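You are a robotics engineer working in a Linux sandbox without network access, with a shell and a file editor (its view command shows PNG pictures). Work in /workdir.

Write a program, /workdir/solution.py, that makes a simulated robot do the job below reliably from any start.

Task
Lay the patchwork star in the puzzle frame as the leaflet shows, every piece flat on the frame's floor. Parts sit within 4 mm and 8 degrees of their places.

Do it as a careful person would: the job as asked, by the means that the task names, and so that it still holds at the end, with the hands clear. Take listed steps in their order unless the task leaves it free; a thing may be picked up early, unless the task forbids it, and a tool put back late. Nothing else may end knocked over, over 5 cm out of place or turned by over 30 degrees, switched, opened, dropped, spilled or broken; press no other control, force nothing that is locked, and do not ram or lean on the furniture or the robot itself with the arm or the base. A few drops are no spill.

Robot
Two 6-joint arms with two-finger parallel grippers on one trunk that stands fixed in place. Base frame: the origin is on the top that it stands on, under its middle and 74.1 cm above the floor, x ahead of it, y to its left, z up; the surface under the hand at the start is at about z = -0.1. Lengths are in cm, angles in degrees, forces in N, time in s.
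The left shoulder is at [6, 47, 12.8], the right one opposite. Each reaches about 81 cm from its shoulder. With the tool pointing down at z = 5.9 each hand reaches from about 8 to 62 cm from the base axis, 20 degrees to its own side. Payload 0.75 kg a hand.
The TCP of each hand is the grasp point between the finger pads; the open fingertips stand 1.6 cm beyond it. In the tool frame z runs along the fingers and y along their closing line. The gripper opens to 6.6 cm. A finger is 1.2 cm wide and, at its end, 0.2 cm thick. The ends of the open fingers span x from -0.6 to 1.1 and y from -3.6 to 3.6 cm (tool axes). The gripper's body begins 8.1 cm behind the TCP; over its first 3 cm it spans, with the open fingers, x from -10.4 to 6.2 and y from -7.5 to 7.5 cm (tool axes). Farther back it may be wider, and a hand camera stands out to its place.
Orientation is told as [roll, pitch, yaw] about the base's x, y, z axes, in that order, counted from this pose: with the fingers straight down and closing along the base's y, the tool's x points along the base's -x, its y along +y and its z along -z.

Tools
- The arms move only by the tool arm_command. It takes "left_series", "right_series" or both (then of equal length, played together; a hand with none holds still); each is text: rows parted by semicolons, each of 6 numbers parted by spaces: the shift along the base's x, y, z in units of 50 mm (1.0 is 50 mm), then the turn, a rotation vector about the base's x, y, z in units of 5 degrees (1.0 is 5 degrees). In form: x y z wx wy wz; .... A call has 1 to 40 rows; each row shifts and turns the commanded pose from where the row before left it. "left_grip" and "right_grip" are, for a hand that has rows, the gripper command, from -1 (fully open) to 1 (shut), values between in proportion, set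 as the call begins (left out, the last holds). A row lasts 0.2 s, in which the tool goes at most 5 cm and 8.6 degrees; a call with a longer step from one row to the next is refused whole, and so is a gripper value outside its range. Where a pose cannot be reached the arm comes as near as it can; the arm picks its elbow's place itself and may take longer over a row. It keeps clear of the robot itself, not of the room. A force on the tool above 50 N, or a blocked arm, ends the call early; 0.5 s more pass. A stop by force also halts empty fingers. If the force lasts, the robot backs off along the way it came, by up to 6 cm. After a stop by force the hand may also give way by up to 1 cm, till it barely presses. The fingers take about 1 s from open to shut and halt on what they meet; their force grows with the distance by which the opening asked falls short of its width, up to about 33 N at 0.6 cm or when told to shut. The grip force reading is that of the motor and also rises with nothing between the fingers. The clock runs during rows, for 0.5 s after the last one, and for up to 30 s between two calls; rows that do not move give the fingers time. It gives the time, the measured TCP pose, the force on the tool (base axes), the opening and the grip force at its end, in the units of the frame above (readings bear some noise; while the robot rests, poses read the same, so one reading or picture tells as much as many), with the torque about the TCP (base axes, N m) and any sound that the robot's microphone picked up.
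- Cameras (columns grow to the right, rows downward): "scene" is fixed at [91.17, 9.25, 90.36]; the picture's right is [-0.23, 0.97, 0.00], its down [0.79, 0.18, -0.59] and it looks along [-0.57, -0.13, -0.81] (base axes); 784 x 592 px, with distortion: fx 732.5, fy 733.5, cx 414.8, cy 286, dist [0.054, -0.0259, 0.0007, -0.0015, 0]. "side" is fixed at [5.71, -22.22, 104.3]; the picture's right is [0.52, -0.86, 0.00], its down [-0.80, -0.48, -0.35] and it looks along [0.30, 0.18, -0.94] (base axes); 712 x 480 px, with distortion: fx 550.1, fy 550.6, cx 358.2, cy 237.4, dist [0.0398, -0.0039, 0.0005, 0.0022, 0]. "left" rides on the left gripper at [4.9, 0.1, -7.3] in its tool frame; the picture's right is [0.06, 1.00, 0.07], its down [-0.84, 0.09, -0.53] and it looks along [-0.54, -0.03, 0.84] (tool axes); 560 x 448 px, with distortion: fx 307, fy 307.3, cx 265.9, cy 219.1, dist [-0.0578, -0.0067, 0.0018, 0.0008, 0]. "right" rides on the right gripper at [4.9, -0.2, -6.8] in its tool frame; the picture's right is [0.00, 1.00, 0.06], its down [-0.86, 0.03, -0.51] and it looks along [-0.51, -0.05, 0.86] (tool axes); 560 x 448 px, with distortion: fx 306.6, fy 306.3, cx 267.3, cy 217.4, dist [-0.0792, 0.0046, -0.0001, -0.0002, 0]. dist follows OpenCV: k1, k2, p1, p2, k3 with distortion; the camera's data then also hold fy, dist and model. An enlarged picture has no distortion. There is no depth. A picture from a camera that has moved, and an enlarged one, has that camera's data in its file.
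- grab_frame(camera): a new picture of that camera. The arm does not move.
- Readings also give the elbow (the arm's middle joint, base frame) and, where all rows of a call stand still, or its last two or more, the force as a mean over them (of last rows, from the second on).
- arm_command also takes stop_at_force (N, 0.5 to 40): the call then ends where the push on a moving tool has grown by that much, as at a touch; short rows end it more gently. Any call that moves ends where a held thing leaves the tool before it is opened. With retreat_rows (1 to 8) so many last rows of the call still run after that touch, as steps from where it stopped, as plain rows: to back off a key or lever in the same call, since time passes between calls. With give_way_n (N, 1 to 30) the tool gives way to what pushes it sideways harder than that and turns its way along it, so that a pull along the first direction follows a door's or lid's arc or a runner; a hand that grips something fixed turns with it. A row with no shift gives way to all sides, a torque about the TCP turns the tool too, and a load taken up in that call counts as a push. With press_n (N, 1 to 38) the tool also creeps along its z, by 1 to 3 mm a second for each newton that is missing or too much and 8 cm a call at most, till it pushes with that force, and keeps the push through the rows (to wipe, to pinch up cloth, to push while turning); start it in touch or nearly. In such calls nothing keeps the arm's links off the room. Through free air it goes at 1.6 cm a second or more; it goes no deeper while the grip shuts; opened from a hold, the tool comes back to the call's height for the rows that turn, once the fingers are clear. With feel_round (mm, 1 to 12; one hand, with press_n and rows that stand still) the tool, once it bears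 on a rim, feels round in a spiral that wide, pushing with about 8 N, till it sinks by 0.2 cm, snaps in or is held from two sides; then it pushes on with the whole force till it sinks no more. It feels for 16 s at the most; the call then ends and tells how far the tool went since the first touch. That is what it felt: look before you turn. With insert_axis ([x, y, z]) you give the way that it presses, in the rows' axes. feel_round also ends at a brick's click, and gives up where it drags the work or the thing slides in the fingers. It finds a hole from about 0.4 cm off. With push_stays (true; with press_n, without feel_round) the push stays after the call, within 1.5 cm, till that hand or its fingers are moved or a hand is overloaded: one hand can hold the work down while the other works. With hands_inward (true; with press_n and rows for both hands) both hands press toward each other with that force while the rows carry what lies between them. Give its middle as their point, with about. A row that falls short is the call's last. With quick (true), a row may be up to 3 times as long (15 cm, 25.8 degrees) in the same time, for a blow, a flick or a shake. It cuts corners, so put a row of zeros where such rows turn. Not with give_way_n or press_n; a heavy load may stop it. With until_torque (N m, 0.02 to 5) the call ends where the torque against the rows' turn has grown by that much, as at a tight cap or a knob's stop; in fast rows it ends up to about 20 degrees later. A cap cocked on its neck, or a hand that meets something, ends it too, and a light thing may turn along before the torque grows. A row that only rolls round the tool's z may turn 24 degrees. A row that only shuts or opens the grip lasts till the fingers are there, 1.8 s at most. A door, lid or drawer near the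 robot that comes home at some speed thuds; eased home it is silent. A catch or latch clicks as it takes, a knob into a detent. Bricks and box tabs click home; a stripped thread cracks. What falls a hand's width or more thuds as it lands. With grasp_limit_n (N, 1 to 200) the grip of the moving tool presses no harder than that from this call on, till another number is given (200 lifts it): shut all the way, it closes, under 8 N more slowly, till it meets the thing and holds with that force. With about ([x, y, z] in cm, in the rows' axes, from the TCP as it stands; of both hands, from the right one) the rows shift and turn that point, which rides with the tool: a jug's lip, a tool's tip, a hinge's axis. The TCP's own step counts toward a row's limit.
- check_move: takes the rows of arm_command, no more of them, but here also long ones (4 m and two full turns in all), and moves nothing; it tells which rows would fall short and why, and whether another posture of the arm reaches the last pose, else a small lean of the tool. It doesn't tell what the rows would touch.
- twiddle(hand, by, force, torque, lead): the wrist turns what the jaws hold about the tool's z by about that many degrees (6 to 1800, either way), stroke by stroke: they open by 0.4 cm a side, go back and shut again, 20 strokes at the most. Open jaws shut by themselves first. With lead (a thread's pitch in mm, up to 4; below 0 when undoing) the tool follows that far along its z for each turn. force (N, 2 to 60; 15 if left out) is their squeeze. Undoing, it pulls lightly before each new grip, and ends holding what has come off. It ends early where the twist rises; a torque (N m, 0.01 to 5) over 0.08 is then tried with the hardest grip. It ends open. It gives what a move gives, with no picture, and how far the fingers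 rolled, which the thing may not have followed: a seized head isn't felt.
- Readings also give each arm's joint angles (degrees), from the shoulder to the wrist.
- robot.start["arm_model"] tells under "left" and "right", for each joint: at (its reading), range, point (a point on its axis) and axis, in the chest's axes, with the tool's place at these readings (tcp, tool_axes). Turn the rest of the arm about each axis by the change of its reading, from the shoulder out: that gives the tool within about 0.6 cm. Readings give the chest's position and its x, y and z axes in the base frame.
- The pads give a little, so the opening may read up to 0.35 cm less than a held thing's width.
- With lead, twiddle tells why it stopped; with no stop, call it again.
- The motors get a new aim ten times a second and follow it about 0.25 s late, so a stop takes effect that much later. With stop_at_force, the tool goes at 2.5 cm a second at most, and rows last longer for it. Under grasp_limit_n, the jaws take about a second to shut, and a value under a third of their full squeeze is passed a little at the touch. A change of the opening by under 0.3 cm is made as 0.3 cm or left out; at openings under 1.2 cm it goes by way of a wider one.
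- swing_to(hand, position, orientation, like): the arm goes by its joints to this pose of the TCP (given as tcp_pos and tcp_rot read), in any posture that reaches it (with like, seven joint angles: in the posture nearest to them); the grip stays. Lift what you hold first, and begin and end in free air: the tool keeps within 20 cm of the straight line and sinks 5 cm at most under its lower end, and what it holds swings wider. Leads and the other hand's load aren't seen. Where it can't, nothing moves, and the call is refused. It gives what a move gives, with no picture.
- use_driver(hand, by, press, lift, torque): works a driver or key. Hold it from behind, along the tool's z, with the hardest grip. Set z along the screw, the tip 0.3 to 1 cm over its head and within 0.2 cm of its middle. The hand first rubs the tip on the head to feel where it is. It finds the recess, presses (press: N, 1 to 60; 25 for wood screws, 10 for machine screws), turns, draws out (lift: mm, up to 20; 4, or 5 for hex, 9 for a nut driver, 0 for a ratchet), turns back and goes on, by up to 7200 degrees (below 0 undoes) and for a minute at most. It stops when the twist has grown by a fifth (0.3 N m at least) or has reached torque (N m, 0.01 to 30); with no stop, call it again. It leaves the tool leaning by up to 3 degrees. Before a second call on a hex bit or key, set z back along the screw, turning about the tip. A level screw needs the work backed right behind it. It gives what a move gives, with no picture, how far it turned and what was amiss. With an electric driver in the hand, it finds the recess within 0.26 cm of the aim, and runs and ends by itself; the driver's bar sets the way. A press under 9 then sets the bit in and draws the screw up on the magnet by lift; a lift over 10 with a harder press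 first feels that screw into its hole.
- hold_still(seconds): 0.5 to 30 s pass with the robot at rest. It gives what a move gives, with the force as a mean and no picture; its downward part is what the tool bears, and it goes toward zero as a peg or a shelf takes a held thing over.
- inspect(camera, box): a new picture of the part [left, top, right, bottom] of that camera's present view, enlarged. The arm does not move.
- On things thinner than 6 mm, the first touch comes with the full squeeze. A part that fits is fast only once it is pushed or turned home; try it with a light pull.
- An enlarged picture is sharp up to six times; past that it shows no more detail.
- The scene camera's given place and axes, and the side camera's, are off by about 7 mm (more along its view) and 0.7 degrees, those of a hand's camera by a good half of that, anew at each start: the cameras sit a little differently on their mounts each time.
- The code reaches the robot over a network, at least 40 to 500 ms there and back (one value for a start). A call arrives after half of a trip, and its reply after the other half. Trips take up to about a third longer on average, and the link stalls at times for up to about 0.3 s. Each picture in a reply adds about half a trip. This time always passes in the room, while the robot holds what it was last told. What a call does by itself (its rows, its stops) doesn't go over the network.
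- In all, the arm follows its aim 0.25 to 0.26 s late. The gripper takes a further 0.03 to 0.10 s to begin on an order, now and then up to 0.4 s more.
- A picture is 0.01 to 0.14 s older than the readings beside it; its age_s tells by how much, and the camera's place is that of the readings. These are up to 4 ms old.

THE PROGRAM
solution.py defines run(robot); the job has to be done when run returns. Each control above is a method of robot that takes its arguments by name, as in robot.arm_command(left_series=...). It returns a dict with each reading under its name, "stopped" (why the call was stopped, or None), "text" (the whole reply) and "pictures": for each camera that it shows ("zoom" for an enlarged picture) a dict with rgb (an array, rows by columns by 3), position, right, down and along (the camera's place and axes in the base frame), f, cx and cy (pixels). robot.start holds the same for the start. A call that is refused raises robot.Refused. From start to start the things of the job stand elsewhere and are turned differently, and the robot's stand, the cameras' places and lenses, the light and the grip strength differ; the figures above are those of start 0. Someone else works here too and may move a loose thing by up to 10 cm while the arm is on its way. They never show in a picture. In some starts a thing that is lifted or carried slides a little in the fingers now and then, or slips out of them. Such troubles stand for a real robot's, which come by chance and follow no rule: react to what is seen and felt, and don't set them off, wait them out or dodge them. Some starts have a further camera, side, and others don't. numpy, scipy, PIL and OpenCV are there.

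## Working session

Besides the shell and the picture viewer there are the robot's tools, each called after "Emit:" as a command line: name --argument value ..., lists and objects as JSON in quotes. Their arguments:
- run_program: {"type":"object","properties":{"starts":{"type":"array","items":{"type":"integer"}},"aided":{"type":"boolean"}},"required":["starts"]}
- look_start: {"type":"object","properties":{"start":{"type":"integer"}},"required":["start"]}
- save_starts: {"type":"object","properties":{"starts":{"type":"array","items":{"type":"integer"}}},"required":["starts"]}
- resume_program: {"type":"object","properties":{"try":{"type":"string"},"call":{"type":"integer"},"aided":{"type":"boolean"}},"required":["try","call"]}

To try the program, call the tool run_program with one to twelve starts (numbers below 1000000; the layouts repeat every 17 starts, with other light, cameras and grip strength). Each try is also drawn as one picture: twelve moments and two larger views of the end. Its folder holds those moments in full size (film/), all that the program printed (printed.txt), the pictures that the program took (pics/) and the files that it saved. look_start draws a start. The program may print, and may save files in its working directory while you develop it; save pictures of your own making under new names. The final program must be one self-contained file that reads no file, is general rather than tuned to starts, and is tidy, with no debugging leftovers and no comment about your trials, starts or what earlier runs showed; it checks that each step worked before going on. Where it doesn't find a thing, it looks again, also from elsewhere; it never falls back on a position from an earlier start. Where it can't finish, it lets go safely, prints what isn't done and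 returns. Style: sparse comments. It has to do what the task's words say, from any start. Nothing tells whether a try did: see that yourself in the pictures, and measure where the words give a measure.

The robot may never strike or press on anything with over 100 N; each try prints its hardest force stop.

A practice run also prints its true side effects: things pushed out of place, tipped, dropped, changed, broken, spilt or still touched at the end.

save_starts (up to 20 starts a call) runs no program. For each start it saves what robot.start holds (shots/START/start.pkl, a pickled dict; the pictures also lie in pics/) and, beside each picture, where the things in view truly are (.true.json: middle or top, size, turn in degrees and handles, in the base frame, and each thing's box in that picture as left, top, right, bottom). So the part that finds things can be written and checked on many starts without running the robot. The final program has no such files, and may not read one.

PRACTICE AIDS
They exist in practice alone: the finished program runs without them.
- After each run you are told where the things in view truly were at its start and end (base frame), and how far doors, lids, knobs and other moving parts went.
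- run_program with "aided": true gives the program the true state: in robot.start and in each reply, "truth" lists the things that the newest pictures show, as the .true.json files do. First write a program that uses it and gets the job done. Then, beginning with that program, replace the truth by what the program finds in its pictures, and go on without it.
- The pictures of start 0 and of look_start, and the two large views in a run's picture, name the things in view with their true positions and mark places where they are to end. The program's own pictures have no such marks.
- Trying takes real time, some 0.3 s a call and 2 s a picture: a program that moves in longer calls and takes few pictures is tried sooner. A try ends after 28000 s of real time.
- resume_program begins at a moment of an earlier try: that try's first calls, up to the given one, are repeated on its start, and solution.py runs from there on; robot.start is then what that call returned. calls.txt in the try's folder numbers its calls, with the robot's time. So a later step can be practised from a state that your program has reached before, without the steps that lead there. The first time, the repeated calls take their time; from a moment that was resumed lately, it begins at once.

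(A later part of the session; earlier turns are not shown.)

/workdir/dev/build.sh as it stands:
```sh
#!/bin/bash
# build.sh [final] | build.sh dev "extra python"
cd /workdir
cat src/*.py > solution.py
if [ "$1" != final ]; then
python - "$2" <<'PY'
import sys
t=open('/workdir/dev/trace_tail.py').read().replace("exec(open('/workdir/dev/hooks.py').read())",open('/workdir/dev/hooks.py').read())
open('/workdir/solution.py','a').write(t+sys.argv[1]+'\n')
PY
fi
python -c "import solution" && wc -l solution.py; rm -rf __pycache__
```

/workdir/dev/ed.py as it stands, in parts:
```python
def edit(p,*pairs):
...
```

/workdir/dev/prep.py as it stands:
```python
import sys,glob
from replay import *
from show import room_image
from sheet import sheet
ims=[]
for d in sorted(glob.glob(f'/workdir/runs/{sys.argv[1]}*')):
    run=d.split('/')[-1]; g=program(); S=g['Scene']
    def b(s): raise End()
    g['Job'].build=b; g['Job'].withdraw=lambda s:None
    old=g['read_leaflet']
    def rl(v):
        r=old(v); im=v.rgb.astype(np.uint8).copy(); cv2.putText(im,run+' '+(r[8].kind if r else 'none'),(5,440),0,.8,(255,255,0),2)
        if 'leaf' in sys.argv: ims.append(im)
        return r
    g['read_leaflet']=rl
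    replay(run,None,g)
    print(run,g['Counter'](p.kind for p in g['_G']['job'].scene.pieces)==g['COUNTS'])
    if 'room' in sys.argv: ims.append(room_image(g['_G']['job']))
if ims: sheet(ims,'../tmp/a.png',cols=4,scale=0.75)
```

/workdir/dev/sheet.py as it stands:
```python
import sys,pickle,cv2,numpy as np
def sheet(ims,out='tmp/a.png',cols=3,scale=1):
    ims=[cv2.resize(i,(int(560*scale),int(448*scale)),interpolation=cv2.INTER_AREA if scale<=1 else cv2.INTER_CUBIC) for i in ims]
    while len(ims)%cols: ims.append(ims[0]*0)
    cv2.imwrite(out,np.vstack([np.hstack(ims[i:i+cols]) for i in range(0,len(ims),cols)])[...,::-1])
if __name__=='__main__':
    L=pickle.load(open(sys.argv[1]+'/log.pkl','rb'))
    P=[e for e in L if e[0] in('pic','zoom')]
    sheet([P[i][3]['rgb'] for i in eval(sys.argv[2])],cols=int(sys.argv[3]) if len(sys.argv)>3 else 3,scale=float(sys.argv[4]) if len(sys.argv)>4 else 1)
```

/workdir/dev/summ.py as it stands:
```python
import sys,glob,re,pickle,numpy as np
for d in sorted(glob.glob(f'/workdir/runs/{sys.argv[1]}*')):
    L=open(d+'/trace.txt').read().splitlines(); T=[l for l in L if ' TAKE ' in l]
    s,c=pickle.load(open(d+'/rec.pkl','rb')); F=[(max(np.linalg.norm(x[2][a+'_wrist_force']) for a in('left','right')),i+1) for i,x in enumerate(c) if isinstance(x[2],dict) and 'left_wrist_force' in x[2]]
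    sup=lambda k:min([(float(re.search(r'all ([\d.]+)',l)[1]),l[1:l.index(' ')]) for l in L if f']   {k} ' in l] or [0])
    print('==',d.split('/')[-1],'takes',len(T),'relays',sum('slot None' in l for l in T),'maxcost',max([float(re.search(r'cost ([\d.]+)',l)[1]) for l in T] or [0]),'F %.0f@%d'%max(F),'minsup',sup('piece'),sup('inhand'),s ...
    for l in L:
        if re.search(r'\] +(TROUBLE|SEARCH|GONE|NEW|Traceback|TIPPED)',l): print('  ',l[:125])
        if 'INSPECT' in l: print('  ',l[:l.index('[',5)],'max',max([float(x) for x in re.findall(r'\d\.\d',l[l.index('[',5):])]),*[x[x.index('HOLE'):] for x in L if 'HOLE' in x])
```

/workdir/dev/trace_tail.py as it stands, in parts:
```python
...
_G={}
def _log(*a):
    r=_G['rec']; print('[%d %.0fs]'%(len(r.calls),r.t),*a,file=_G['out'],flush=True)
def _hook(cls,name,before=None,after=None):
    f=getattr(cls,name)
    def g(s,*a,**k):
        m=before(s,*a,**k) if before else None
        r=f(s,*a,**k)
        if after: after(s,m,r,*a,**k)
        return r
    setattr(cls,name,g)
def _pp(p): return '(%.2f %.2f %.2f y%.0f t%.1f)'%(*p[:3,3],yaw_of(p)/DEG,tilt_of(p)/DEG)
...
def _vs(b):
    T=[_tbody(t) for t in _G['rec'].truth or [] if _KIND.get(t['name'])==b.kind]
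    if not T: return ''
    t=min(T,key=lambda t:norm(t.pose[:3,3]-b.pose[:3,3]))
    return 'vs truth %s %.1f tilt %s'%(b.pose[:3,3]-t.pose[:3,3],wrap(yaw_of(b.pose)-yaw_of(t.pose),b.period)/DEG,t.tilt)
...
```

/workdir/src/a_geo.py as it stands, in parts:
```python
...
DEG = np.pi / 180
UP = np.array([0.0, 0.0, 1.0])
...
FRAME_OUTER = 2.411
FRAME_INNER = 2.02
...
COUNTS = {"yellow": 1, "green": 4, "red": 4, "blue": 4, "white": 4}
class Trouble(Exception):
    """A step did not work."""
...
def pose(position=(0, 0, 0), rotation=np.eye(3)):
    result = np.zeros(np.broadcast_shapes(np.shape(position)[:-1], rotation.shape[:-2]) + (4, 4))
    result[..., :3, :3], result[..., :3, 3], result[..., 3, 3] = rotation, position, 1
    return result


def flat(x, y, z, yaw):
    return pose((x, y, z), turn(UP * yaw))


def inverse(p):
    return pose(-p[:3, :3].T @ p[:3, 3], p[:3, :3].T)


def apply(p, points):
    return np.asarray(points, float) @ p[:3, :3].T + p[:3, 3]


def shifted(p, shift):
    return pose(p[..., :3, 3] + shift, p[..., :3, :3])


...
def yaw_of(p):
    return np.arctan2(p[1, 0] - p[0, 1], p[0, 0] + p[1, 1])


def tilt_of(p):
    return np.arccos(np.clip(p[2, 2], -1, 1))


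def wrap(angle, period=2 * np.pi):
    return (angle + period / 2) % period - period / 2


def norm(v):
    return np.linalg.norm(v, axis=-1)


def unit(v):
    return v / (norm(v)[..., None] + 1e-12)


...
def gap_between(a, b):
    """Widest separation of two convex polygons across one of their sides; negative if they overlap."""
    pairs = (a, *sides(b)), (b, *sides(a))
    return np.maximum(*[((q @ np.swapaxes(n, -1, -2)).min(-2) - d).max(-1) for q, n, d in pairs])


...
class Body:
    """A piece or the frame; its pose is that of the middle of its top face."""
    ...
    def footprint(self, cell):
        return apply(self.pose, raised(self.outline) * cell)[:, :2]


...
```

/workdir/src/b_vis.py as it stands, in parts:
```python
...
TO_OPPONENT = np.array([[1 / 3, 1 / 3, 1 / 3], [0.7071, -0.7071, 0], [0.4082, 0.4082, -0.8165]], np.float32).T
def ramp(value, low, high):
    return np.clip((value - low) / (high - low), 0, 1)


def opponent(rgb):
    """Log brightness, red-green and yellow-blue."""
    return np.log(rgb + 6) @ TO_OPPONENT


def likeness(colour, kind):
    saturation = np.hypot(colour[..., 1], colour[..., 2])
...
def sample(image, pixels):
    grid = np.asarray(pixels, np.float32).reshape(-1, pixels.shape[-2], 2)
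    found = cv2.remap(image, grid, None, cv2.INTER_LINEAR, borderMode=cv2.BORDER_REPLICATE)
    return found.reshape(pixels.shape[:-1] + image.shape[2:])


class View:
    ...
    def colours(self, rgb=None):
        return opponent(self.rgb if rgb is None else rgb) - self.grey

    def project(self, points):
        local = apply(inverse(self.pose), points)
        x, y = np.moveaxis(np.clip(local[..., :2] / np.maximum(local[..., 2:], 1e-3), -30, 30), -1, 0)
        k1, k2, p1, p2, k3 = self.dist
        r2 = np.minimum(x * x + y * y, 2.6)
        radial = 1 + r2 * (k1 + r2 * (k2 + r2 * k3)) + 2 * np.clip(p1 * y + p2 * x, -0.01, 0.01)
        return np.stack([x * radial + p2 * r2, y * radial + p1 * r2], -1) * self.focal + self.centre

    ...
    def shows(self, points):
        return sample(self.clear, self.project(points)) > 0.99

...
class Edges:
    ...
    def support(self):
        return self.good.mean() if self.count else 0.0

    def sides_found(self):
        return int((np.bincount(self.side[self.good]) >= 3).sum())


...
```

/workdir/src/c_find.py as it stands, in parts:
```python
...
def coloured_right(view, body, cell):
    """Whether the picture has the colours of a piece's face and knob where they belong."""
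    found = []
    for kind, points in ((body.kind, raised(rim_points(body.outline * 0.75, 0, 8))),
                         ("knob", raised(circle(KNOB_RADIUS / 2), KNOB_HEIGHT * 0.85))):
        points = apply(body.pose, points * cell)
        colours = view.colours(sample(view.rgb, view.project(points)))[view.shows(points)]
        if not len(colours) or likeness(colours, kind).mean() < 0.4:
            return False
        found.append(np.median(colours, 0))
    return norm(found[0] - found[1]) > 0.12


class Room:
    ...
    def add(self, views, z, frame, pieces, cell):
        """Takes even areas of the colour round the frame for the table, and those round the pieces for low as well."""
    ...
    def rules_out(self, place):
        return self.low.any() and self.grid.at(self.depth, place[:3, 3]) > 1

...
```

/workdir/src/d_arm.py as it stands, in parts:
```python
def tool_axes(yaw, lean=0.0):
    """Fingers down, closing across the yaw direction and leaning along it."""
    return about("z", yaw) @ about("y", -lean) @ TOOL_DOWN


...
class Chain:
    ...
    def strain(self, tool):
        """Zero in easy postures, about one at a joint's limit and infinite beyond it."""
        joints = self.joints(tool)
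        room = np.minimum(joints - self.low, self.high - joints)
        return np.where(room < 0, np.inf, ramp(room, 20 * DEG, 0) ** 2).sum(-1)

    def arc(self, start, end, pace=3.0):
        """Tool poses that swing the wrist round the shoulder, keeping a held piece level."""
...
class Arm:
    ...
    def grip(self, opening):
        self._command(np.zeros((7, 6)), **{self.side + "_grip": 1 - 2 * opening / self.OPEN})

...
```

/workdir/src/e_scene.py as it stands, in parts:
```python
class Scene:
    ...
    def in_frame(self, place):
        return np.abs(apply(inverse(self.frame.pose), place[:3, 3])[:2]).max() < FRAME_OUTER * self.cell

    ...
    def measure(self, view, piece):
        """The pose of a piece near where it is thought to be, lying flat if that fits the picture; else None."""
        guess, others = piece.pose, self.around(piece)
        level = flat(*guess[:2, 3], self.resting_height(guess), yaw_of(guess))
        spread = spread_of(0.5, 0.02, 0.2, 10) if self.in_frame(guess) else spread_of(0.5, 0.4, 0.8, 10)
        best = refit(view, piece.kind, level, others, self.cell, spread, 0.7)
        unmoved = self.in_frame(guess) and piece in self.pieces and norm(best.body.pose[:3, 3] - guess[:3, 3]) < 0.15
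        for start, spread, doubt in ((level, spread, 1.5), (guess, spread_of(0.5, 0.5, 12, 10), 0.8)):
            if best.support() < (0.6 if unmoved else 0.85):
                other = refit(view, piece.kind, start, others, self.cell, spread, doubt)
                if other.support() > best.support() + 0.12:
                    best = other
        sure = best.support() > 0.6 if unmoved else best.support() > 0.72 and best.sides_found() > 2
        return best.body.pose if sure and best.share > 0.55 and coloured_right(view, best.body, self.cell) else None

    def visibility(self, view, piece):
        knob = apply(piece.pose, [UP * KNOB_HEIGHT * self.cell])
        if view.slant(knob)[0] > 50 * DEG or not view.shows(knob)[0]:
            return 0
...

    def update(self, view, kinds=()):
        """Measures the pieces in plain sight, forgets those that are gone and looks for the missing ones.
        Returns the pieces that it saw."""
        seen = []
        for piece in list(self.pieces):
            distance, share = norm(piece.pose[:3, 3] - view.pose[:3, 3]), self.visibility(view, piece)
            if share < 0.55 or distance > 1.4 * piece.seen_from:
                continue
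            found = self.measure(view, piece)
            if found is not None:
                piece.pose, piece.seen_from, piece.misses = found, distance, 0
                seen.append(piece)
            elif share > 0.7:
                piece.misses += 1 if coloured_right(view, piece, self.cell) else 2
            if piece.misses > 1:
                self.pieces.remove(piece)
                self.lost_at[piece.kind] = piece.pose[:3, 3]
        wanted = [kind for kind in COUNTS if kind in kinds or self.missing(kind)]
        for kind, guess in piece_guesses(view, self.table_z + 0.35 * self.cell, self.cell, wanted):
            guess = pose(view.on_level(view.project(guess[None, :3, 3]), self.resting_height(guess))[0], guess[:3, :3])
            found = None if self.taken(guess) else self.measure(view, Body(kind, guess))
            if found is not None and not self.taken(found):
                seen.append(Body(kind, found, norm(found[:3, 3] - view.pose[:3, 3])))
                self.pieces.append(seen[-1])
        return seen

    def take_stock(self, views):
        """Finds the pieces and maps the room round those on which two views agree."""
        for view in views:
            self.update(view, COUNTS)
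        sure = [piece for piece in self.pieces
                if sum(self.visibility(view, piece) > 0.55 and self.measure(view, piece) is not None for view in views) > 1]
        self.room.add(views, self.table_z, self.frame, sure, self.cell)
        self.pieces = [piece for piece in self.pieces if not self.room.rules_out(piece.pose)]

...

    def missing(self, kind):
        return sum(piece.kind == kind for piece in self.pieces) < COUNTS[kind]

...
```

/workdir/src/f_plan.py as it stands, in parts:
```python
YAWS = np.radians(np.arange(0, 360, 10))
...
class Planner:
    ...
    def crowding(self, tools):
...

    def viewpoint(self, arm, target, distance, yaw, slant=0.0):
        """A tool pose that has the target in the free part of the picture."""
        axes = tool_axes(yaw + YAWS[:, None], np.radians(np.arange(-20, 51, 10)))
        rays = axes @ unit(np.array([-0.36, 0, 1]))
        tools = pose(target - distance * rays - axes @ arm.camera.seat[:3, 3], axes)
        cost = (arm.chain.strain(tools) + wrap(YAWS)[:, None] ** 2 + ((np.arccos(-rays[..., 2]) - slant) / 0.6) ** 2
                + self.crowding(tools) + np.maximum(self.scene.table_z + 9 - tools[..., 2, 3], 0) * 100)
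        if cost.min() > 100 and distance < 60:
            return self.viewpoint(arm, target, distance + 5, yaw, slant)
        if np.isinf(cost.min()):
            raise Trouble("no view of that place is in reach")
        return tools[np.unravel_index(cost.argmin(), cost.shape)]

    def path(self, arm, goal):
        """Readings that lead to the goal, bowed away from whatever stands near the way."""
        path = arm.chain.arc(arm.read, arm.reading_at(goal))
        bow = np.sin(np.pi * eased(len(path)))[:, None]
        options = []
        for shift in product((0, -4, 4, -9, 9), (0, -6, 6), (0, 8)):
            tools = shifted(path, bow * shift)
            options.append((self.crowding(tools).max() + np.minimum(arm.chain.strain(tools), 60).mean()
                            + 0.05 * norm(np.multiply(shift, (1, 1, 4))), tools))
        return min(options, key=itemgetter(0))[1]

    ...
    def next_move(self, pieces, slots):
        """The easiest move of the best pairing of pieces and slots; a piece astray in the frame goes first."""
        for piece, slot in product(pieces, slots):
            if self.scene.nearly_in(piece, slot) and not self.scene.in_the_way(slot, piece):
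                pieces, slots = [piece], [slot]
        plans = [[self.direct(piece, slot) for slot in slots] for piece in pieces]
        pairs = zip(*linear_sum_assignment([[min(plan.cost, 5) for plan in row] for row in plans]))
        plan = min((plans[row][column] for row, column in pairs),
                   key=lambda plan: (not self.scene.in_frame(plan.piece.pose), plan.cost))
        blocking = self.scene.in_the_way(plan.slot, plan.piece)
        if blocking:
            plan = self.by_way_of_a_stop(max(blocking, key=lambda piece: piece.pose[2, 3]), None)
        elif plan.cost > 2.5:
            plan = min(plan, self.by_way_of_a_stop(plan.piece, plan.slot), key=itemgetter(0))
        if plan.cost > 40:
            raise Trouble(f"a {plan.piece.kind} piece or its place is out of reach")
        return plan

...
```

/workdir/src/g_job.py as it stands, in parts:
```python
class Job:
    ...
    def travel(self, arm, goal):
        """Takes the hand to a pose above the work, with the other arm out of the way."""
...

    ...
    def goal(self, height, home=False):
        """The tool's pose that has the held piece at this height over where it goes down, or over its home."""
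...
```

View /workdir/runs/017_start9/film.png

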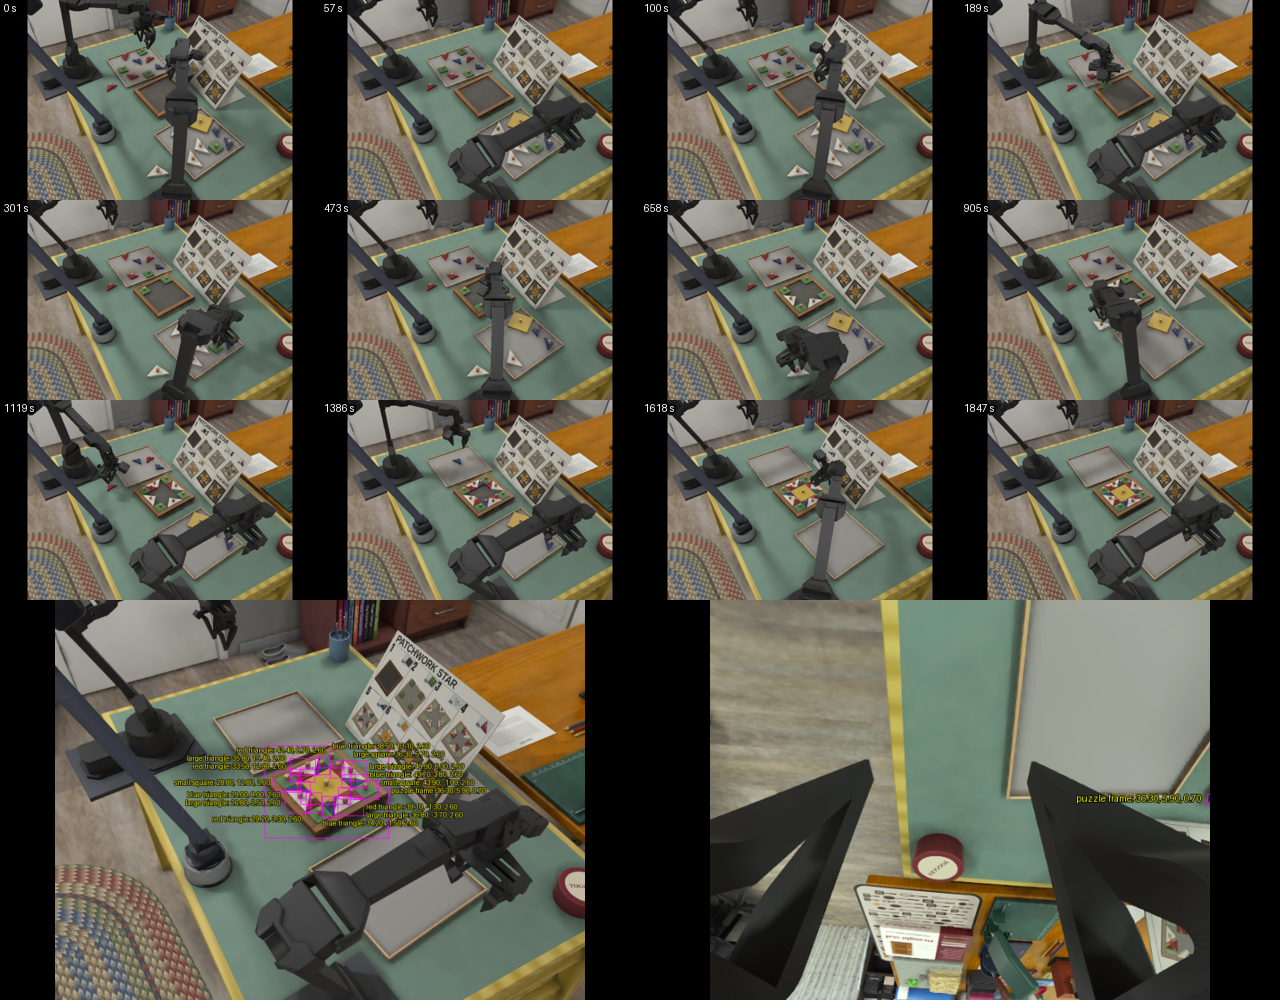

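```bash
cd /workdir && cp -r src src_v2 && cat dev/ed.py && cat > tmp/e1.py <<'EOF'
import sys; sys.path.insert(0,'dev')
from ed import edit
edit('src/b_vis.py',
('''def opponent(rgb):
    """Log brightness, red-green and yellow-blue."""
    return np.log(rgb + 6) @ TO_OPPONENT


''',''),
('''        return opponent(self.rgb if rgb is None else rgb) - self.grey
''','''        """Log brightness, red-green and yellow-blue. An overexposed channel counts as the brightest."""
        rgb = self.rgb if rgb is None else rgb
        light = np.log(rgb + 6) - TO_OPPONENT @ self.grey
        return (light + ramp(rgb, 240, 250) * (light.max(-1, keepdims=True) - light)) @ TO_OPPONENT
'''))
edit('src/c_find.py',
('''        colours = view.colours(sample(view.rgb, view.project(points)))[view.shows(points)]
        if not len(colours) or likeness(colours, kind).mean() < 0.4:
''','''        rgb = sample(view.rgb, view.project(points))[view.shows(points)]
        colours, glare = view.colours(rgb), rgb[:, 0] > 245
        if not len(rgb) or np.maximum(likeness(colours, kind), glare).mean() < 0.4:
'''))
edit('src/e_scene.py',
('''        sure = best.support() > 0.6 if unmoved else best.support() > 0.72 and best.sides_found() > 2
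        return best.body.pose if sure and best.share > 0.55 and coloured_right(view, best.body, self.cell) else None
''','''        plain = best.support() > 0.72 and best.sides_found() > 2 and coloured_right(view, best.body, self.cell)
        return best.body.pose if best.share > 0.52 and (plain or unmoved and best.support() > 0.6) else None
'''),
('''                piece.misses += 1 if coloured_right(view, piece, self.cell) else 2
            if piece.misses > 1:
                self.pieces.remove(piece)
                self.lost_at[piece.kind] = piece.pose[:3, 3]
''','''                piece.misses += 1 if coloured_right(view, piece, self.cell) else 3
            if piece.misses > 2:
                self.forget(piece)
'''),
('''            found = None if self.taken(guess) else self.measure(view, Body(kind, guess))
            if found is not None and not self.taken(found):
''','''            found = None if self.taken(kind, guess) else self.measure(view, Body(kind, guess))
            if found is not None and not self.taken(kind, found):
'''),
('    def take_stock','    def missing','''    def forget(self, piece):
        self.pieces.remove(piece)
        self.lost_at[piece.kind] = piece.pose[:3, 3]

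    def take_stock(self, views):
        """Keeps the pieces that most views agree on and maps the room round them."""
        for view in views:
            self.update(view, COUNTS)
        votes = Counter(piece for piece, view in product(self.pieces, views)
                        if self.visibility(view, piece) > 0.55 and self.measure(view, piece) is not None)
        self.room.add(views, self.table_z, self.frame, [piece for piece in votes if votes[piece] > 1], self.cell)
        self.pieces = []
        for piece, _ in votes.most_common():
            if self.missing(piece.kind) and not self.room.rules_out(piece.pose):
                self.pieces.append(piece)

    def taken(self, kind, place):
        """Whether something known is already where a piece seems to be."""
        x, y, z = apply(inverse(self.frame.pose), place[:3, 3]) / self.cell
        in_wall = FRAME_INNER - 0.2 < max(abs(x), abs(y)) < FRAME_OUTER + 0.2 and z < 0.12 - 0.2 * tilt_of(place)
        outline = Body(kind, place).footprint(self.cell)
        return in_wall or self.room.rules_out(place) or any(
            gap_between(outline, piece.footprint(self.cell)) < -0.8 if piece.kind == kind
            else norm(piece.pose[:3, 3] - place[:3, 3]) < 0.3 * self.cell for piece in self.pieces)

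'''))
edit('src/f_plan.py',
('    def viewpoint','    def path','''    def viewpoint(self, arm, target, distance, yaw, slant=0.0):
        """A tool pose that has the target in the free part of the picture, from farther off if need be."""
        axes = tool_axes(yaw + YAWS[:, None], np.radians(np.arange(-20, 51, 10)))
        rays = axes @ unit(np.array([-0.36, 0, 1]))
        farther = np.arange(0, 37, 3).reshape(-1, 1, 1)
        tools = pose(target - (distance + farther)[..., None] * rays - axes @ arm.camera.seat[:3, 3], axes)
        askew = (np.arccos(-rays[..., 2]) - slant) / 0.6
        cost = (arm.chain.strain(tools) + wrap(YAWS)[:, None] ** 2 + askew ** 2 + 5 * askew ** 4 + 0.6 * farther
                + self.crowding(tools) + np.maximum(self.scene.table_z + 9 - tools[..., 2, 3], 0) * 100)
        if np.isinf(cost.min()):
            raise Trouble("no view of that place is in reach")
        return tools.reshape(-1, 4, 4)[cost.argmin()]

'''),
('''        if plan.cost > 40:
''','''        if plan.cost > 55:
            self.scene.forget(plan.piece)
'''))
EOF
python tmp/e1.py && dev/build.sh dev && sed -n '/def forget/,/def in_the_way/p' src/e_scene.py
```

```text
def edit(p,*pairs):
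    p='/workdir/'+p; s=open(p).read()
    for pr in pairs:
        if len(pr)==3:
            a=s.index(pr[0]); b=s.index(pr[1],a) if pr[1] else len(s); s=s[:a]+pr[2]+s[b:]
        else:
            assert s.count(pr[0])==1,(s.count(pr[0]),pr[0]); s=s.replace(*pr)
    open(p,'w').write(s)
1616 solution.py
    def forget(self, piece):
        self.pieces.remove(piece)
        self.lost_at[piece.kind] = piece.pose[:3, 3]

    def take_stock(self, views):
        """Keeps the pieces that most views agree on and maps the room round them."""
        for view in views:
            self.update(view, COUNTS)
        votes = Counter(piece for piece, view in product(self.pieces, views)
                        if self.visibility(view, piece) > 0.55 and self.measure(view, piece) is not None)
        self.room.add(views, self.table_z, self.frame, [piece for piece in votes if votes[piece] > 1], self.cell)
        self.pieces = []
        for piece, _ in votes.most_common():
            if self.missing(piece.kind) and not self.room.rules_out(piece.pose):
                self.pieces.append(piece)

    def taken(self, kind, place):
        """Whether something known is already where a piece seems to be."""
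        x, y, z = apply(inverse(self.frame.pose), place[:3, 3]) / self.cell
        in_wall = FRAME_INNER - 0.2 < max(abs(x), abs(y)) < FRAME_OUTER + 0.2 and z < 0.12 - 0.2 * tilt_of(place)
        outline = Body(kind, place).footprint(self.cell)
        return in_wall or self.room.rules_out(place) or any(
            gap_between(outline, piece.footprint(self.cell)) < -0.8 if piece.kind == kind
            else norm(piece.pose[:3, 3] - place[:3, 3]) < 0.3 * self.cell for piece in self.pieces)

    def missing(self, kind):
        return sum(piece.kind == kind for piece in self.pieces) < COUNTS[kind]

    def in_the_way(self, slot, piece):
```

```bash
cd /workdir/dev && (python prep.py 017 > ../tmp/p1.txt 2>&1 &  python prep.py 016 > ../tmp/p2.txt 2>&1; wait); grep -v 'truth max' ../tmp/p1.txt ../tmp/p2.txt -h | tr '\n' ';'
```

```text
017_start1 True;017_start10 True;017_start11 True;017_start16 True;017_start17 True;017_start2 True;017_start3 True;017_start5 True;017_start6 True;017_start7 True;017_start8 True;017_start9 True;016_start0 True;016_start12 True;016_start13 True;diverged at 52;016_start14 True;016_start15 True;016_start4 True;
```

```bash
cd /workdir && cat > dev/faults.py <<'EOF'

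def _rng():
    if 'rng' not in _G: _G['rng']=np.random.default_rng(int(abs(sum(_G['rec'].start['left_tcp_pos'])+_G['rec'].start['pictures']['left']['f'])*1000)); _G['drops']=0; _G['shift']=int(_G['rng'].integers(1,30)); _G['n']=0
    return _G['rng']
def _shift(s):
    r=_rng(); _G['n']+=1
    if _G['n']!=_G['shift']: return
    sc=s.scene; a=r.uniform(0,6.28); d=r.uniform(2,9); T=sc.frame.pose@flat(d*np.cos(a),d*np.sin(a),0,r.uniform(-20,20)*DEG)@inverse(sc.frame.pose)
    for b in [p for p in sc.pieces if sc.in_frame(p.pose)]+[sc.frame]: b.pose=T@b.pose
    _log('FAULT shift %.1f'%d,yaw_of(T)/DEG,'held' if s.held else '')
def _drop(s):
    r=_rng(); arm=s.plan.arm
    if _G['drops']>=4 or r.random()>0.25 or s.scene.in_frame(s.plan.piece.pose): return _shift(s)
    _G['drops']+=1; path=arm.chain.arc(arm.pose,s.goal(s.CARRY)); p=path[int(r.uniform(0.2,0.9)*(len(path)-1))]
    s.travel(arm,shifted(p,UP*(s.scene.table_z+1.55*s.scene.cell+3-p[2,3]))); arm.grip(1.9); arm.grip(0)
    b=Body(s.held.kind,arm.pose@s.held.pose); _G['rec'].grab_frame(camera=arm.side); _log('FAULT drop',b.kind,'inframe' if s.scene.in_frame(b.pose) else '',_pp(b.pose),_vs(b))
    raise Trouble('dropped')
_hook(Job,'lay',before=_drop)
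_hook(Job,'approach',before=_shift)
EOF
sed -i 's/Traceback|TIPPED/Traceback|FAULT/' dev/summ.py && dev/build.sh dev "$(cat dev/faults.py)"
```

```text
1634 solution.py
```

Emit:
run_program --starts '[18,19,20,21,22,23,24,25]' --aided true

```text
start 18: the program ran to its end; ended at 2424 s after 990 calls; force stops 0; side effects: none; picture: runs/018_start18/film.png
truly, at the start (base frame, cm): puzzle frame middle [41.1, 4.3, 0.4], turned 107.0 degrees; large square middle [47.8, -20.0, 1.2], turned 6.0 degrees; red triangle middle [27.5, 25.2, 1.2], turned 170.0 degrees; red triangle middle [35.0, 36.1, 1.2], turned 71.0 degrees; red triangle middle [45.6, 26.0, 1.2], turned 171.0 degrees; red triangle middle [48.9, -33.7, 1.2], turned 78.0 degrees; blue triangle middle [21.6, 41.1, 1.2], turned 31.0 degrees; blue triangle middle [35.7, 43.1, 1.2], turned -92.0 degrees; blue triangle middle [42.3, 35.4, 1.2], turned -123.0 degrees; blue triangle middle [34.0, 29.1, 1.2], turned 43.0 degrees; large triangle middle [30.9, -18.5, 1.2], turned -58.0 degrees; large triangle middle [29.5, -34.3, 1.2], turned 160.0 degrees; large triangle middle [36.5, -20.8, 1.2], turned -38.0 degrees; large triangle middle [35.9, -33.1, 1.2], turned 152.0 degrees; small square middle [26.0, 33.1, 1.2], turned -179.0 degrees; small square middle [43.0, -34.8, 1.2], turned 167.0 degrees
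truly, at the end (base frame, cm): puzzle frame middle [40.4, 3.5, 0.4], turned 105.0 degrees; large square middle [47.8, -20.5, 1.2], turned 12.0 degrees; red triangle middle [34.7, -0.2, 2.0], turned 106.0 degrees; red triangle middle [36.6, 9.2, 2.0], turned 15.0 degrees; red triangle middle [46.0, 7.4, 2.0], turned -75.0 degrees; red triangle middle [41.6, -2.7, 2.5], turned 165.0 degrees; blue triangle middle [21.6, 41.1, 1.2], turned 31.0 degrees; blue triangle middle [35.7, 43.1, 1.2], turned -92.0 degrees; blue triangle middle [42.3, 35.4, 1.2], turned -123.0 degrees; blue triangle middle [34.0, 29.1, 1.2], turned 43.0 degrees; large triangle middle [42.6, 0.2, 2.0], turned -168.0 degrees; large triangle middle [48.5, 5.9, 2.0], turned -30.0 degrees; large triangle middle [38.2, 11.7, 2.0], turned 60.0 degrees; large triangle middle [32.1, 1.5, 2.0], turned 151.0 degrees; small square middle [32.6, 8.1, 2.0], turned -165.0 degrees; small square middle [35.9, -4.4, 2.0], turned -165.0 degrees
Not finished: the frame is not where it was. Pieces not in place: {'green': 2, 'white': 3, 'red': 4, 'blue': 4, 'yellow': 1}.
truth max [366.23   9.15  14.   163.  ]

start 19: the program ran to its end; ended at 1258 s after 525 calls; force stops 0; side effects: none; picture: runs/018_start19/film.png
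truly, at the start (base frame, cm): puzzle frame middle [32.8, -2.3, 0.8], turned -85.0 degrees; large square middle [44.2, -30.2, 1.6], turned 94.0 degrees; red triangle middle [26.3, 20.1, 1.6], turned -95.0 degrees; red triangle middle [44.5, 28.8, 1.6], turned -171.0 degrees; red triangle middle [46.7, 18.8, 1.6], turned -171.0 degrees; red triangle middle [47.8, -45.3, 1.6], turned 99.0 degrees; blue triangle middle [27.8, 35.8, 1.6], turned -16.0 degrees; blue triangle middle [33.8, 36.7, 1.6], turned -171.0 degrees; blue triangle middle [35.9, 25.5, 1.6], turned 135.0 degrees; blue triangle middle [47.8, -38.7, 1.6], turned -78.0 degrees; large triangle middle [26.7, -31.4, 1.6], turned 122.0 degrees; large triangle middle [25.2, -41.8, 1.6], turned 143.0 degrees; large triangle middle [37.1, -28.7, 1.6], turned -47.0 degrees; large triangle middle [36.1, -42.6, 1.6], turned -40.0 degrees; small square middle [26.3, 27.5, 1.6], turned -40.0 degrees; small square middle [38.5, 17.1, 1.6], turned 27.0 degrees
truly, at the end (base frame, cm): puzzle frame middle [32.8, -2.3, 0.8], turned -85.0 degrees; large square middle [44.2, -30.2, 1.6], turned 94.0 degrees; red triangle middle [26.3, 20.1, 1.6], turned -95.0 degrees; red triangle middle [44.5, 28.8, 1.6], turned -171.0 degrees; red triangle middle [46.7, 18.8, 1.6], turned -171.0 degrees; red triangle middle [47.8, -45.3, 1.6], turned 99.0 degrees; blue triangle middle [27.8, 35.8, 1.6], turned -16.0 degrees; blue triangle middle [33.8, 36.7, 1.6], turned -171.0 degrees; blue triangle middle [35.9, 25.5, 1.6], turned 135.0 degrees; blue triangle middle [47.8, -38.7, 1.6], turned -78.0 degrees; large triangle middle [26.7, -31.4, 1.6], turned 122.0 degrees; large triangle middle [25.2, -41.8, 1.6], turned 143.0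 degrees; large triangle middle [37.1, -28.7, 1.6], turned -47.0 degrees; large triangle middle [36.1, -42.6, 1.6], turned -40.0 degrees; small square middle [26.4, 7.6, 3.5], turned -10.0 degrees; small square middle [39.3, 5.6, 2.7], turned 5.0 degrees
Not finished: a green piece is not to be found. Pieces not in place: {'green': 3, 'white': 4, 'red': 4, 'blue': 4, 'yellow': 1}.
truth max [393.95  11.46   0.   111.  ]

start 20: the program ran to its end; ended at 1207 s after 477 calls; force stops 0; side effects: none; picture: runs/018_start20/film.png
truly, at the start (base frame, cm): puzzle frame middle [26.4, 1.2, 0.3], turned -151.0 degrees; large square middle [41.6, -21.0, 1.1], turned 91.0 degrees; blue triangle middle [44.3, 19.7, 1.1], turned -85.0 degrees; blue triangle middle [36.4, 37.2, 1.1], turned 91.0 degrees; blue triangle middle [44.9, 27.1, 1.1], turned 116.0 degrees; blue triangle middle [44.0, -31.4, 1.1], turned -126.0 degrees; red triangle middle [28.9, 40.2, 1.1], turned 159.0 degrees; red triangle middle [28.9, 25.3, 1.1], turned 76.0 degrees; red triangle middle [38.0, 31.8, 1.1], turned 0.0 degrees; red triangle middle [42.4, -37.2, 1.1], turned 86.0 degrees; large triangle middle [22.4, -25.2, 1.1], turned 164.0 degrees; large triangle middle [12.0, -32.1, 0.6], turned 132.0 degrees; large triangle middle [29.9, -21.9, 1.1], turned 127.0 degrees; large triangle middle [32.5, -36.9, 1.1], turned -76.0 degrees; small square middle [28.4, 31.8, 1.1], turned -165.0 degrees; small square middle [35.7, 24.6, 1.1], turned 68.0 degrees
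truly, at the end (base frame, cm): puzzle frame middle [26.4, 1.2, 0.3], turned -151.0 degrees; large square middle [41.6, -21.0, 1.1], turned 91.0 degrees; blue triangle middle [44.3, 19.7, 1.1], turned -85.0 degrees; blue triangle middle [36.4, 37.2, 1.1], turned 91.0 degrees; blue triangle middle [44.9, 27.1, 1.1], turned 116.0 degrees; blue triangle middle [44.0, -31.4, 1.1], turned -126.0 degrees; red triangle middle [28.9, 40.2, 1.1], turned 159.0 degrees; red triangle middle [28.9, 25.3, 1.1], turned 76.0 degrees; red triangle middle [38.0, 31.8, 1.1], turned 0.0 degrees; red triangle middle [42.4, -37.2, 1.1], turned 86.0 degrees; large triangle middle [22.4, -25.2, 1.1], turned 164.0 degrees; large triangle middle [12.0, -32.1, 0.6], turned 132.0 degrees; large triangle middle [29.9, -21.9, 1.1], turned 127.0 degrees; large triangle middle [32.5, -36.9, 1.1], turned -76.0 degrees; small square middle [28.4, 31.8, 1.1], turned -165.0 degrees; small square middle [31.5, 11.9, 2.6], turned 36.0 degrees
Not finished: a green piece is not to be found. Pieces not in place: {'green': 4, 'white': 4, 'blue': 4, 'red': 4, 'yellow': 1}.
truth max [367.38  13.46   0.   177.  ]

start 21: the program ran to its end; ended at 1867 s after 827 calls; force stops 0; side effects: none; picture: runs/018_start21/film.png
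truly, at the start (base frame, cm): puzzle frame middle [35.9, 0.0, 0.7], turned -86.0 degrees; large square middle [43.6, -23.1, 1.5], turned 81.0 degrees; red triangle middle [23.4, 34.7, 1.5], turned -57.0 degrees; red triangle middle [47.7, -34.6, 1.5], turned -76.0 degrees; red triangle middle [43.2, 19.3, 1.5], turned -131.0 degrees; red triangle middle [48.8, -37.2, 1.5], turned 110.0 degrees; blue triangle middle [28.5, 20.1, 1.5], turned 4.0 degrees; blue triangle middle [33.7, 39.2, 1.5], turned 11.0 degrees; blue triangle middle [34.0, 31.8, 1.5], turned 44.0 degrees; blue triangle middle [42.0, 31.3, 1.5], turned 41.0 degrees; large triangle middle [13.3, -21.1, 1.0], turned 144.0 degrees; large triangle middle [26.2, -40.3, 1.5], turned 144.0 degrees; large triangle middle [36.3, -25.9, 1.5], turned -43.0 degrees; large triangle middle [34.0, -40.2, 1.5], turned -170.0 degrees; small square middle [10.2, 12.9, 1.0], turned -70.0 degrees; small square middle [32.4, 22.8, 1.5], turned 59.0 degrees
truly, at the end (base frame, cm): puzzle frame middle [36.2, -0.2, 0.7], turned -87.0 degrees; large square middle [43.4, -23.1, 1.5], turned 81.0 degrees; red triangle middle [23.4, 34.7, 1.5], turned -57.0 degrees; red triangle middle [44.6, -14.8, 1.4], turned -53.0 degrees; red triangle middle [43.2, 19.3, 1.5], turned -131.0 degrees; red triangle middle [48.6, -37.2, 1.5], turned 110.0 degrees; blue triangle middle [28.5, 20.1, 1.5], turned 4.0 degrees; blue triangle middle [33.7, 39.2, 1.5], turned 11.0 degrees; blue triangle middle [34.0, 31.8, 1.5], turned 44.0 degrees; blue triangle middle [42.0, 31.3, 1.5], turned 41.0 degrees; large triangle middle [35.6, 8.5, 2.3], turned 48.0 degrees; large triangle middle [27.4, -0.7, 2.3], turned 138.0 degrees; large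 triangle middle [45.0, 0.2, 2.3], turned -42.0 degrees; large triangle middle [36.7, -9.1, 2.3], turned -132.0 degrees; small square middle [29.9, -7.2, 2.3], turned -86.0 degrees; small square middle [29.2, 6.0, 2.3], turned 93.0 degrees
Not finished: a red piece is not to be found. Pieces not in place: {'red': 4, 'blue': 4, 'yellow': 1}.
truth max [332.92  13.81 114.   179.  ]

start 22: the program ran to its end; ended at 1807 s after 759 calls; force stops 0; side effects: none; picture: runs/018_start22/film.png
truly, at the start (base frame, cm): puzzle frame middle [35.2, -15.5, 0.9], turned -90.0 degrees; large square middle [38.5, -38.7, 1.7], turned 172.0 degrees; red triangle middle [34.1, 23.7, 1.7], turned -169.0 degrees; red triangle middle [39.7, 15.9, 1.7], turned 131.0 degrees; red triangle middle [31.4, 9.8, 1.7], turned 72.0 degrees; red triangle middle [41.1, -53.5, 1.7], turned 81.0 degrees; blue triangle middle [16.9, 5.0, 1.2], turned -35.0 degrees; blue triangle middle [38.8, 24.0, 1.7], turned 134.0 degrees; blue triangle middle [46.3, 15.2, 1.7], turned 144.0 degrees; blue triangle middle [40.6, -49.3, 1.7], turned -128.0 degrees; large triangle middle [13.0, -30.5, 1.2], turned -51.0 degrees; large triangle middle [19.8, -52.8, 1.7], turned 153.0 degrees; large triangle middle [25.8, -36.7, 1.7], turned 55.0 degrees; large triangle middle [25.6, -51.9, 1.7], turned 114.0 degrees; small square middle [44.6, 4.7, 1.7], turned 114.0 degrees; small square middle [37.5, 7.7, 1.7], turned 22.0 degrees
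truly, at the end (base frame, cm): puzzle frame middle [35.1, -15.6, 0.9], turned -91.0 degrees; large square middle [38.5, -38.7, 1.7], turned 172.0 degrees; red triangle middle [34.1, 23.7, 1.7], turned -169.0 degrees; red triangle middle [39.7, 15.9, 1.7], turned 131.0 degrees; red triangle middle [31.4, 9.8, 1.7], turned 72.0 degrees; red triangle middle [42.6, -39.1, 1.0], turned 106.0 degrees; blue triangle middle [16.9, 5.0, 1.2], turned -35.0 degrees; blue triangle middle [38.8, 24.0, 1.7], turned 134.0 degrees; blue triangle middle [46.3, 15.2, 1.7], turned 144.0 degrees; blue triangle middle [40.6, -49.3, 1.7], turned -128.0 degrees; large triangle middle [44.0, -15.7, 2.6], turned -46.0 degrees; large triangle middle [35.1, -24.6, 2.6], turned -136.0 degrees; large triangle middle [35.2, -6.7, 2.6], turned 44.0 degrees; large triangle middle [26.2, -15.4, 2.6], turned 134.0 degrees; small square middle [41.7, -22.4, 2.6], turned 179.0 degrees; small square middle [41.9, -9.0, 2.6], turned -1.0 degrees
Not finished: a red piece is not to be found. Pieces not in place: {'red': 4, 'blue': 4, 'yellow': 1}.
truth max [342.58  24.34  65.   168.  ]

start 23: the program ran to its end; ended at 2894 s after 1234 calls; force stops 0; side effects: none; picture: runs/018_start23/film.png
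truly, at the start (base frame, cm): puzzle frame middle [36.7, -7.5, 0.3], turned -79.0 degrees; large square middle [38.8, -32.4, 1.0], turned -146.0 degrees; red triangle middle [15.3, 20.1, 0.6], turned 82.0 degrees; red triangle middle [44.7, 16.3, 1.0], turned 94.0 degrees; red triangle middle [39.3, 33.1, 1.0], turned -170.0 degrees; red triangle middle [38.6, -47.7, 1.0], turned 98.0 degrees; blue triangle middle [29.1, 16.8, 1.0], turned 77.0 degrees; blue triangle middle [38.2, 26.4, 1.0], turned -81.0 degrees; blue triangle middle [45.1, 22.8, 1.0], turned 20.0 degrees; blue triangle middle [40.6, -42.7, 1.0], turned 173.0 degrees; large triangle middle [24.3, -29.9, 1.0], turned -32.0 degrees; large triangle middle [22.1, -42.2, 1.0], turned -65.0 degrees; large triangle middle [28.4, -30.1, 1.0], turned 164.0 degrees; large triangle middle [27.2, -40.0, 1.0], turned 96.0 degrees; small square middle [30.4, 23.2, 1.0], turned 177.0 degrees; small square middle [38.9, 16.5, 1.0], turned 52.0 degrees
truly, at the end (base frame, cm): puzzle frame middle [36.1, -7.4, 0.3], turned -80.0 degrees; large square middle [38.8, -32.4, 1.0], turned -146.0 degrees; red triangle middle [32.7, -1.2, 1.9], turned 10.0 degrees; red triangle middle [44.7, 16.3, 1.0], turned 94.0 degrees; red triangle middle [39.3, 33.1, 1.0], turned -170.0 degrees; red triangle middle [40.1, -47.4, 1.8], turned -53.0 degrees; blue triangle middle [29.1, 16.8, 1.0], turned 77.0 degrees; blue triangle middle [38.2, 26.4, 1.0], turned -81.0 degrees; blue triangle middle [45.1, 22.8, 1.0], turned 20.0 degrees; blue triangle middle [40.6, -42.6, 1.0], turned 173.0 degrees; large triangle middle [44.8, -5.9, 1.9], turned -35.0 degrees; large triangle middle [34.6, 1.3, 1.9], turned 54.0 degrees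; large triangle middle [37.6, -16.0, 1.9], turned -125.0 degrees; large triangle middle [27.4, -8.7, 1.9], turned 145.0 degrees; small square middle [28.4, -2.0, 1.9], turned -170.0 degrees; small square middle [41.5, 0.3, 1.9], turned 10.0 degrees
Not finished: no piece shows clearly enough to be taken. Pieces not in place: {'red': 3, 'blue': 4, 'yellow': 1}.
truth max [368.76   9.22  90.   180.  ]

start 24: the program ran to its end; ended at 2429 s after 971 calls; force stops 0; side effects: none; picture: runs/018_start24/film.png
truly, at the start (base frame, cm): puzzle frame middle [25.9, 6.8, 0.5], turned 8.0 degrees; large square middle [43.8, -24.5, 1.2], turned 66.0 degrees; red triangle middle [39.8, 28.3, 1.2], turned 25.0 degrees; red triangle middle [39.4, 35.7, 1.2], turned 177.0 degrees; red triangle middle [33.0, 45.8, 1.2], turned 45.0 degrees; red triangle middle [36.4, -38.3, 1.2], turned 67.0 degrees; blue triangle middle [26.5, 44.3, 1.2], turned 100.0 degrees; blue triangle middle [25.1, 29.3, 1.2], turned -177.0 degrees; blue triangle middle [31.7, -34.7, 1.2], turned -176.0 degrees; blue triangle middle [32.6, 36.3, 1.2], turned 117.0 degrees; large triangle middle [27.2, -16.4, 1.2], turned -28.0 degrees; large triangle middle [20.1, -26.8, 1.2], turned 143.0 degrees; large triangle middle [32.1, -20.0, 1.2], turned 114.0 degrees; large triangle middle [26.2, -29.4, 1.2], turned 113.0 degrees; small square middle [27.2, 36.0, 1.2], turned -96.0 degrees; small square middle [32.9, 30.2, 1.2], turned 22.0 degrees
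truly, at the end (base frame, cm): puzzle frame middle [25.7, 6.9, 0.5], turned 9.0 degrees; large square middle [43.9, -24.4, 1.2], turned 66.0 degrees; red triangle middle [31.8, 10.2, 2.1], turned -81.0 degrees; red triangle middle [29.0, 0.7, 2.1], turned -171.0 degrees; red triangle middle [22.4, 13.1, 2.1], turned 9.0 degrees; red triangle middle [19.5, 3.6, 2.1], turned 99.0 degrees; blue triangle middle [26.5, 44.3, 1.2], turned 100.0 degrees; blue triangle middle [26.2, 26.0, 0.1], turned 62.0 degrees; blue triangle middle [31.7, -34.5, 1.2], turned -176.0 degrees; blue triangle middle [32.6, 36.3, 1.2], turned 117.0 degrees; large triangle middle [27.1, -1.7, 2.1], turned -126.0 degrees; large triangle middle [17.0, 5.7, 2.1], turned 144.0 degrees; large triangle middle [34.3, 8.4, 2.1], turned -36.0 degrees; large triangle middle [24.3, 15.5, 2.1], turned 54.0 degrees; small square middle [18.2, 12.3, 2.1], turned -81.0 degrees; small square middle [31.1, 14.4, 2.1], turned 99.0 degrees
Not finished: a blue piece is not to be found. Pieces not in place: {'blue': 4, 'yellow': 1}.
truth max [362.07  26.94 115.    95.  ]

start 25: the program ran to its end; ended at 1185 s after 471 calls; force stops 0; side effects: none; picture: runs/018_start25/film.png
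truly, at the start (base frame, cm): puzzle frame middle [37.0, 8.6, 1.1], turned -94.0 degrees; large square middle [44.6, -18.7, 1.9], turned 91.0 degrees; red triangle middle [25.5, 27.5, 1.9], turned 87.0 degrees; red triangle middle [35.9, 34.6, 1.9], turned -159.0 degrees; red triangle middle [43.5, 30.0, 1.9], turned -6.0 degrees; red triangle middle [48.1, -35.4, 1.9], turned 85.0 degrees; blue triangle middle [26.6, 47.5, 1.9], turned 42.0 degrees; blue triangle middle [36.6, 46.0, 1.9], turned -158.0 degrees; blue triangle middle [44.0, 35.4, 1.9], turned -23.0 degrees; blue triangle middle [48.1, -30.0, 1.9], turned -128.0 degrees; large triangle middle [15.9, -17.0, 1.4], turned -12.0 degrees; large triangle middle [10.4, -28.2, 1.4], turned -4.0 degrees; large triangle middle [36.5, -20.5, 1.9], turned -42.0 degrees; large triangle middle [32.8, -31.7, 1.9], turned -174.0 degrees; small square middle [26.1, 38.4, 1.9], turned 83.0 degrees; small square middle [34.3, 30.5, 1.9], turned 177.0 degrees
truly, at the end (base frame, cm): puzzle frame middle [37.0, 8.6, 1.1], turned -94.0 degrees; large square middle [44.6, -18.7, 1.9], turned 91.0 degrees; red triangle middle [25.5, 27.5, 1.9], turned 87.0 degrees; red triangle middle [35.9, 34.6, 1.9], turned -159.0 degrees; red triangle middle [43.5, 30.0, 1.9], turned -6.0 degrees; red triangle middle [48.1, -35.4, 1.9], turned 85.0 degrees; blue triangle middle [26.6, 47.5, 1.9], turned 42.0 degrees; blue triangle middle [36.6, 46.0, 1.9], turned -158.0 degrees; blue triangle middle [44.0, 35.4, 1.9], turned -23.0 degrees; blue triangle middle [48.1, -30.0, 1.9], turned -128.0 degrees; large triangle middle [15.9, -17.0, 1.4], turned -12.0 degrees; large triangle middle [10.4, -28.2, 1.4], turned -4.0 degrees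; large triangle middle [36.5, -20.5, 1.9], turned -42.0 degrees; large triangle middle [32.8, -31.7, 1.9], turned -174.0 degrees; small square middle [26.1, 38.4, 1.9], turned 83.0 degrees; small square middle [34.4, 24.0, 2.0], turned 148.0 degrees
Not finished: a green piece is not to be found. Pieces not in place: {'green': 4, 'white': 4, 'red': 4, 'blue': 4, 'yellow': 1}.
truth max [404.27  17.16 135.   155.  ]
```

```bash
cd /workdir && for d in runs/018*; do echo "== $d"; grep -E 'FAULT' $d/trace.txt | cut -c1-130; grep -E 'TROUBLE|Traceback' $d/trace.txt | sed 's/^\[[0-9]* [0-9]*s\] //' | uniq -c | tr '\n' ';' | sed 's/  */ /g; s/TROUBLE //g'; echo; done
```

```text
== runs/018_start18
[75 198s] FAULT drop green  (27.53 29.58 6.61 y4 t0.4) vs truth [-0.97 -0.12  5.84] 8.8 tilt 0
[396 784s] FAULT shift 3.4 15.404586223015205 
[708 1386s] FAULT drop red  (42.70 -13.79 6.59 y-73 t0.7) vs truth [-3.05  0.96  6.3 ] 52.9 tilt 21
 1 dropped; 1 the frame is not where it was; 1 dropped; 2 the fingers missed the knob; 1 the right arm was stopped: stopped in row 4 (right hand): the held thing left the tool; the commanded pose is now the measured one; 1 a red piece is not to be found; 2 the frame is not where it was;
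== runs/018_start19
[134 306s] FAULT drop green inframe (26.64 7.93 7.32 y88 t0.6) vs truth [0.24 0.33 4.35] 8.1 tilt 0
 1 the piece is not where it was; 1 dropped; 5 a green piece is not to be found;
== runs/018_start20
[74 212s] FAULT drop green inframe (31.20 12.48 6.67 y37 t0.2) vs truth [-0.3   0.58  4.53] 1.2 tilt 0
 1 dropped; 5 a green piece is not to be found;
== runs/018_start21
[73 199s] FAULT drop green inframe (30.68 7.85 7.08 y90 t0.3) vs truth [1.18 1.65 4.99] 15.9 tilt 10
[240 514s] FAULT drop white  (38.58 -31.39 6.94 y-160 t0.4) vs truth [0.69 0.46 5.96] -5.0 tilt 0
[350 702s] FAULT shift 2.9 12.230597514655187 held
[426 846s] FAULT drop red  (44.87 -14.68 7.26 y98 t0.3) vs truth [ 1.28 -0.02  6.75] 151.1 tilt 114
 2 dropped; 1 the frame is not where it was; 1 dropped; 5 a red piece is not to be found;
== runs/018_start22
[396 853s] FAULT drop red  (43.60 -38.80 7.58 y127 t0.0) vs truth [0.12 0.79 7.82] 21.2 tilt 65
 1 dropped; 1 a red piece is not to be found; 1 the piece is not where it was; 3 a red piece is not to be found;
== runs/018_start23
[344 688s] FAULT shift 7.9 -2.2525828023722743 held
[496 954s] FAULT drop red  (41.53 -45.18 6.81 y109 t0.4) vs truth [2.44 2.08 5.76] 162.0 tilt 90
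 1 the frame is not where it was; 1 dropped; 1 no piece shows clearly enough to be taken; 1 the piece is not where it was; 5 no piece shows clearly enough to be taken;
== runs/018_start24
[75 226s] FAULT drop green  (33.72 24.16 6.96 y17 t1.1) vs truth [-0.88 -3.24  6.19] 40.0 tilt 0
[277 660s] FAULT drop white  (23.54 -17.60 6.56 y144 t1.3) vs truth [-0.28  0.5   5.5 ] -11.8 tilt 11
[494 1143s] FAULT shift 3.9 2.545070718169143 held
[579 1328s] FAULT drop blue  (25.97 25.33 6.82 y-176 t1.0) vs truth [-0.52  0.28  7.82] 121.6 tilt 115
 2 dropped; 1 the frame is not where it was; 1 dropped; 5 a blue piece is not to be found;
== runs/018_start25
[75 194s] FAULT drop green inframe (33.04 19.57 7.93 y-4 t0.2) vs truth [-1.36 -4.43  7.14] 28.4 tilt 135
 1 dropped; 5 a green piece is not to be found;
```

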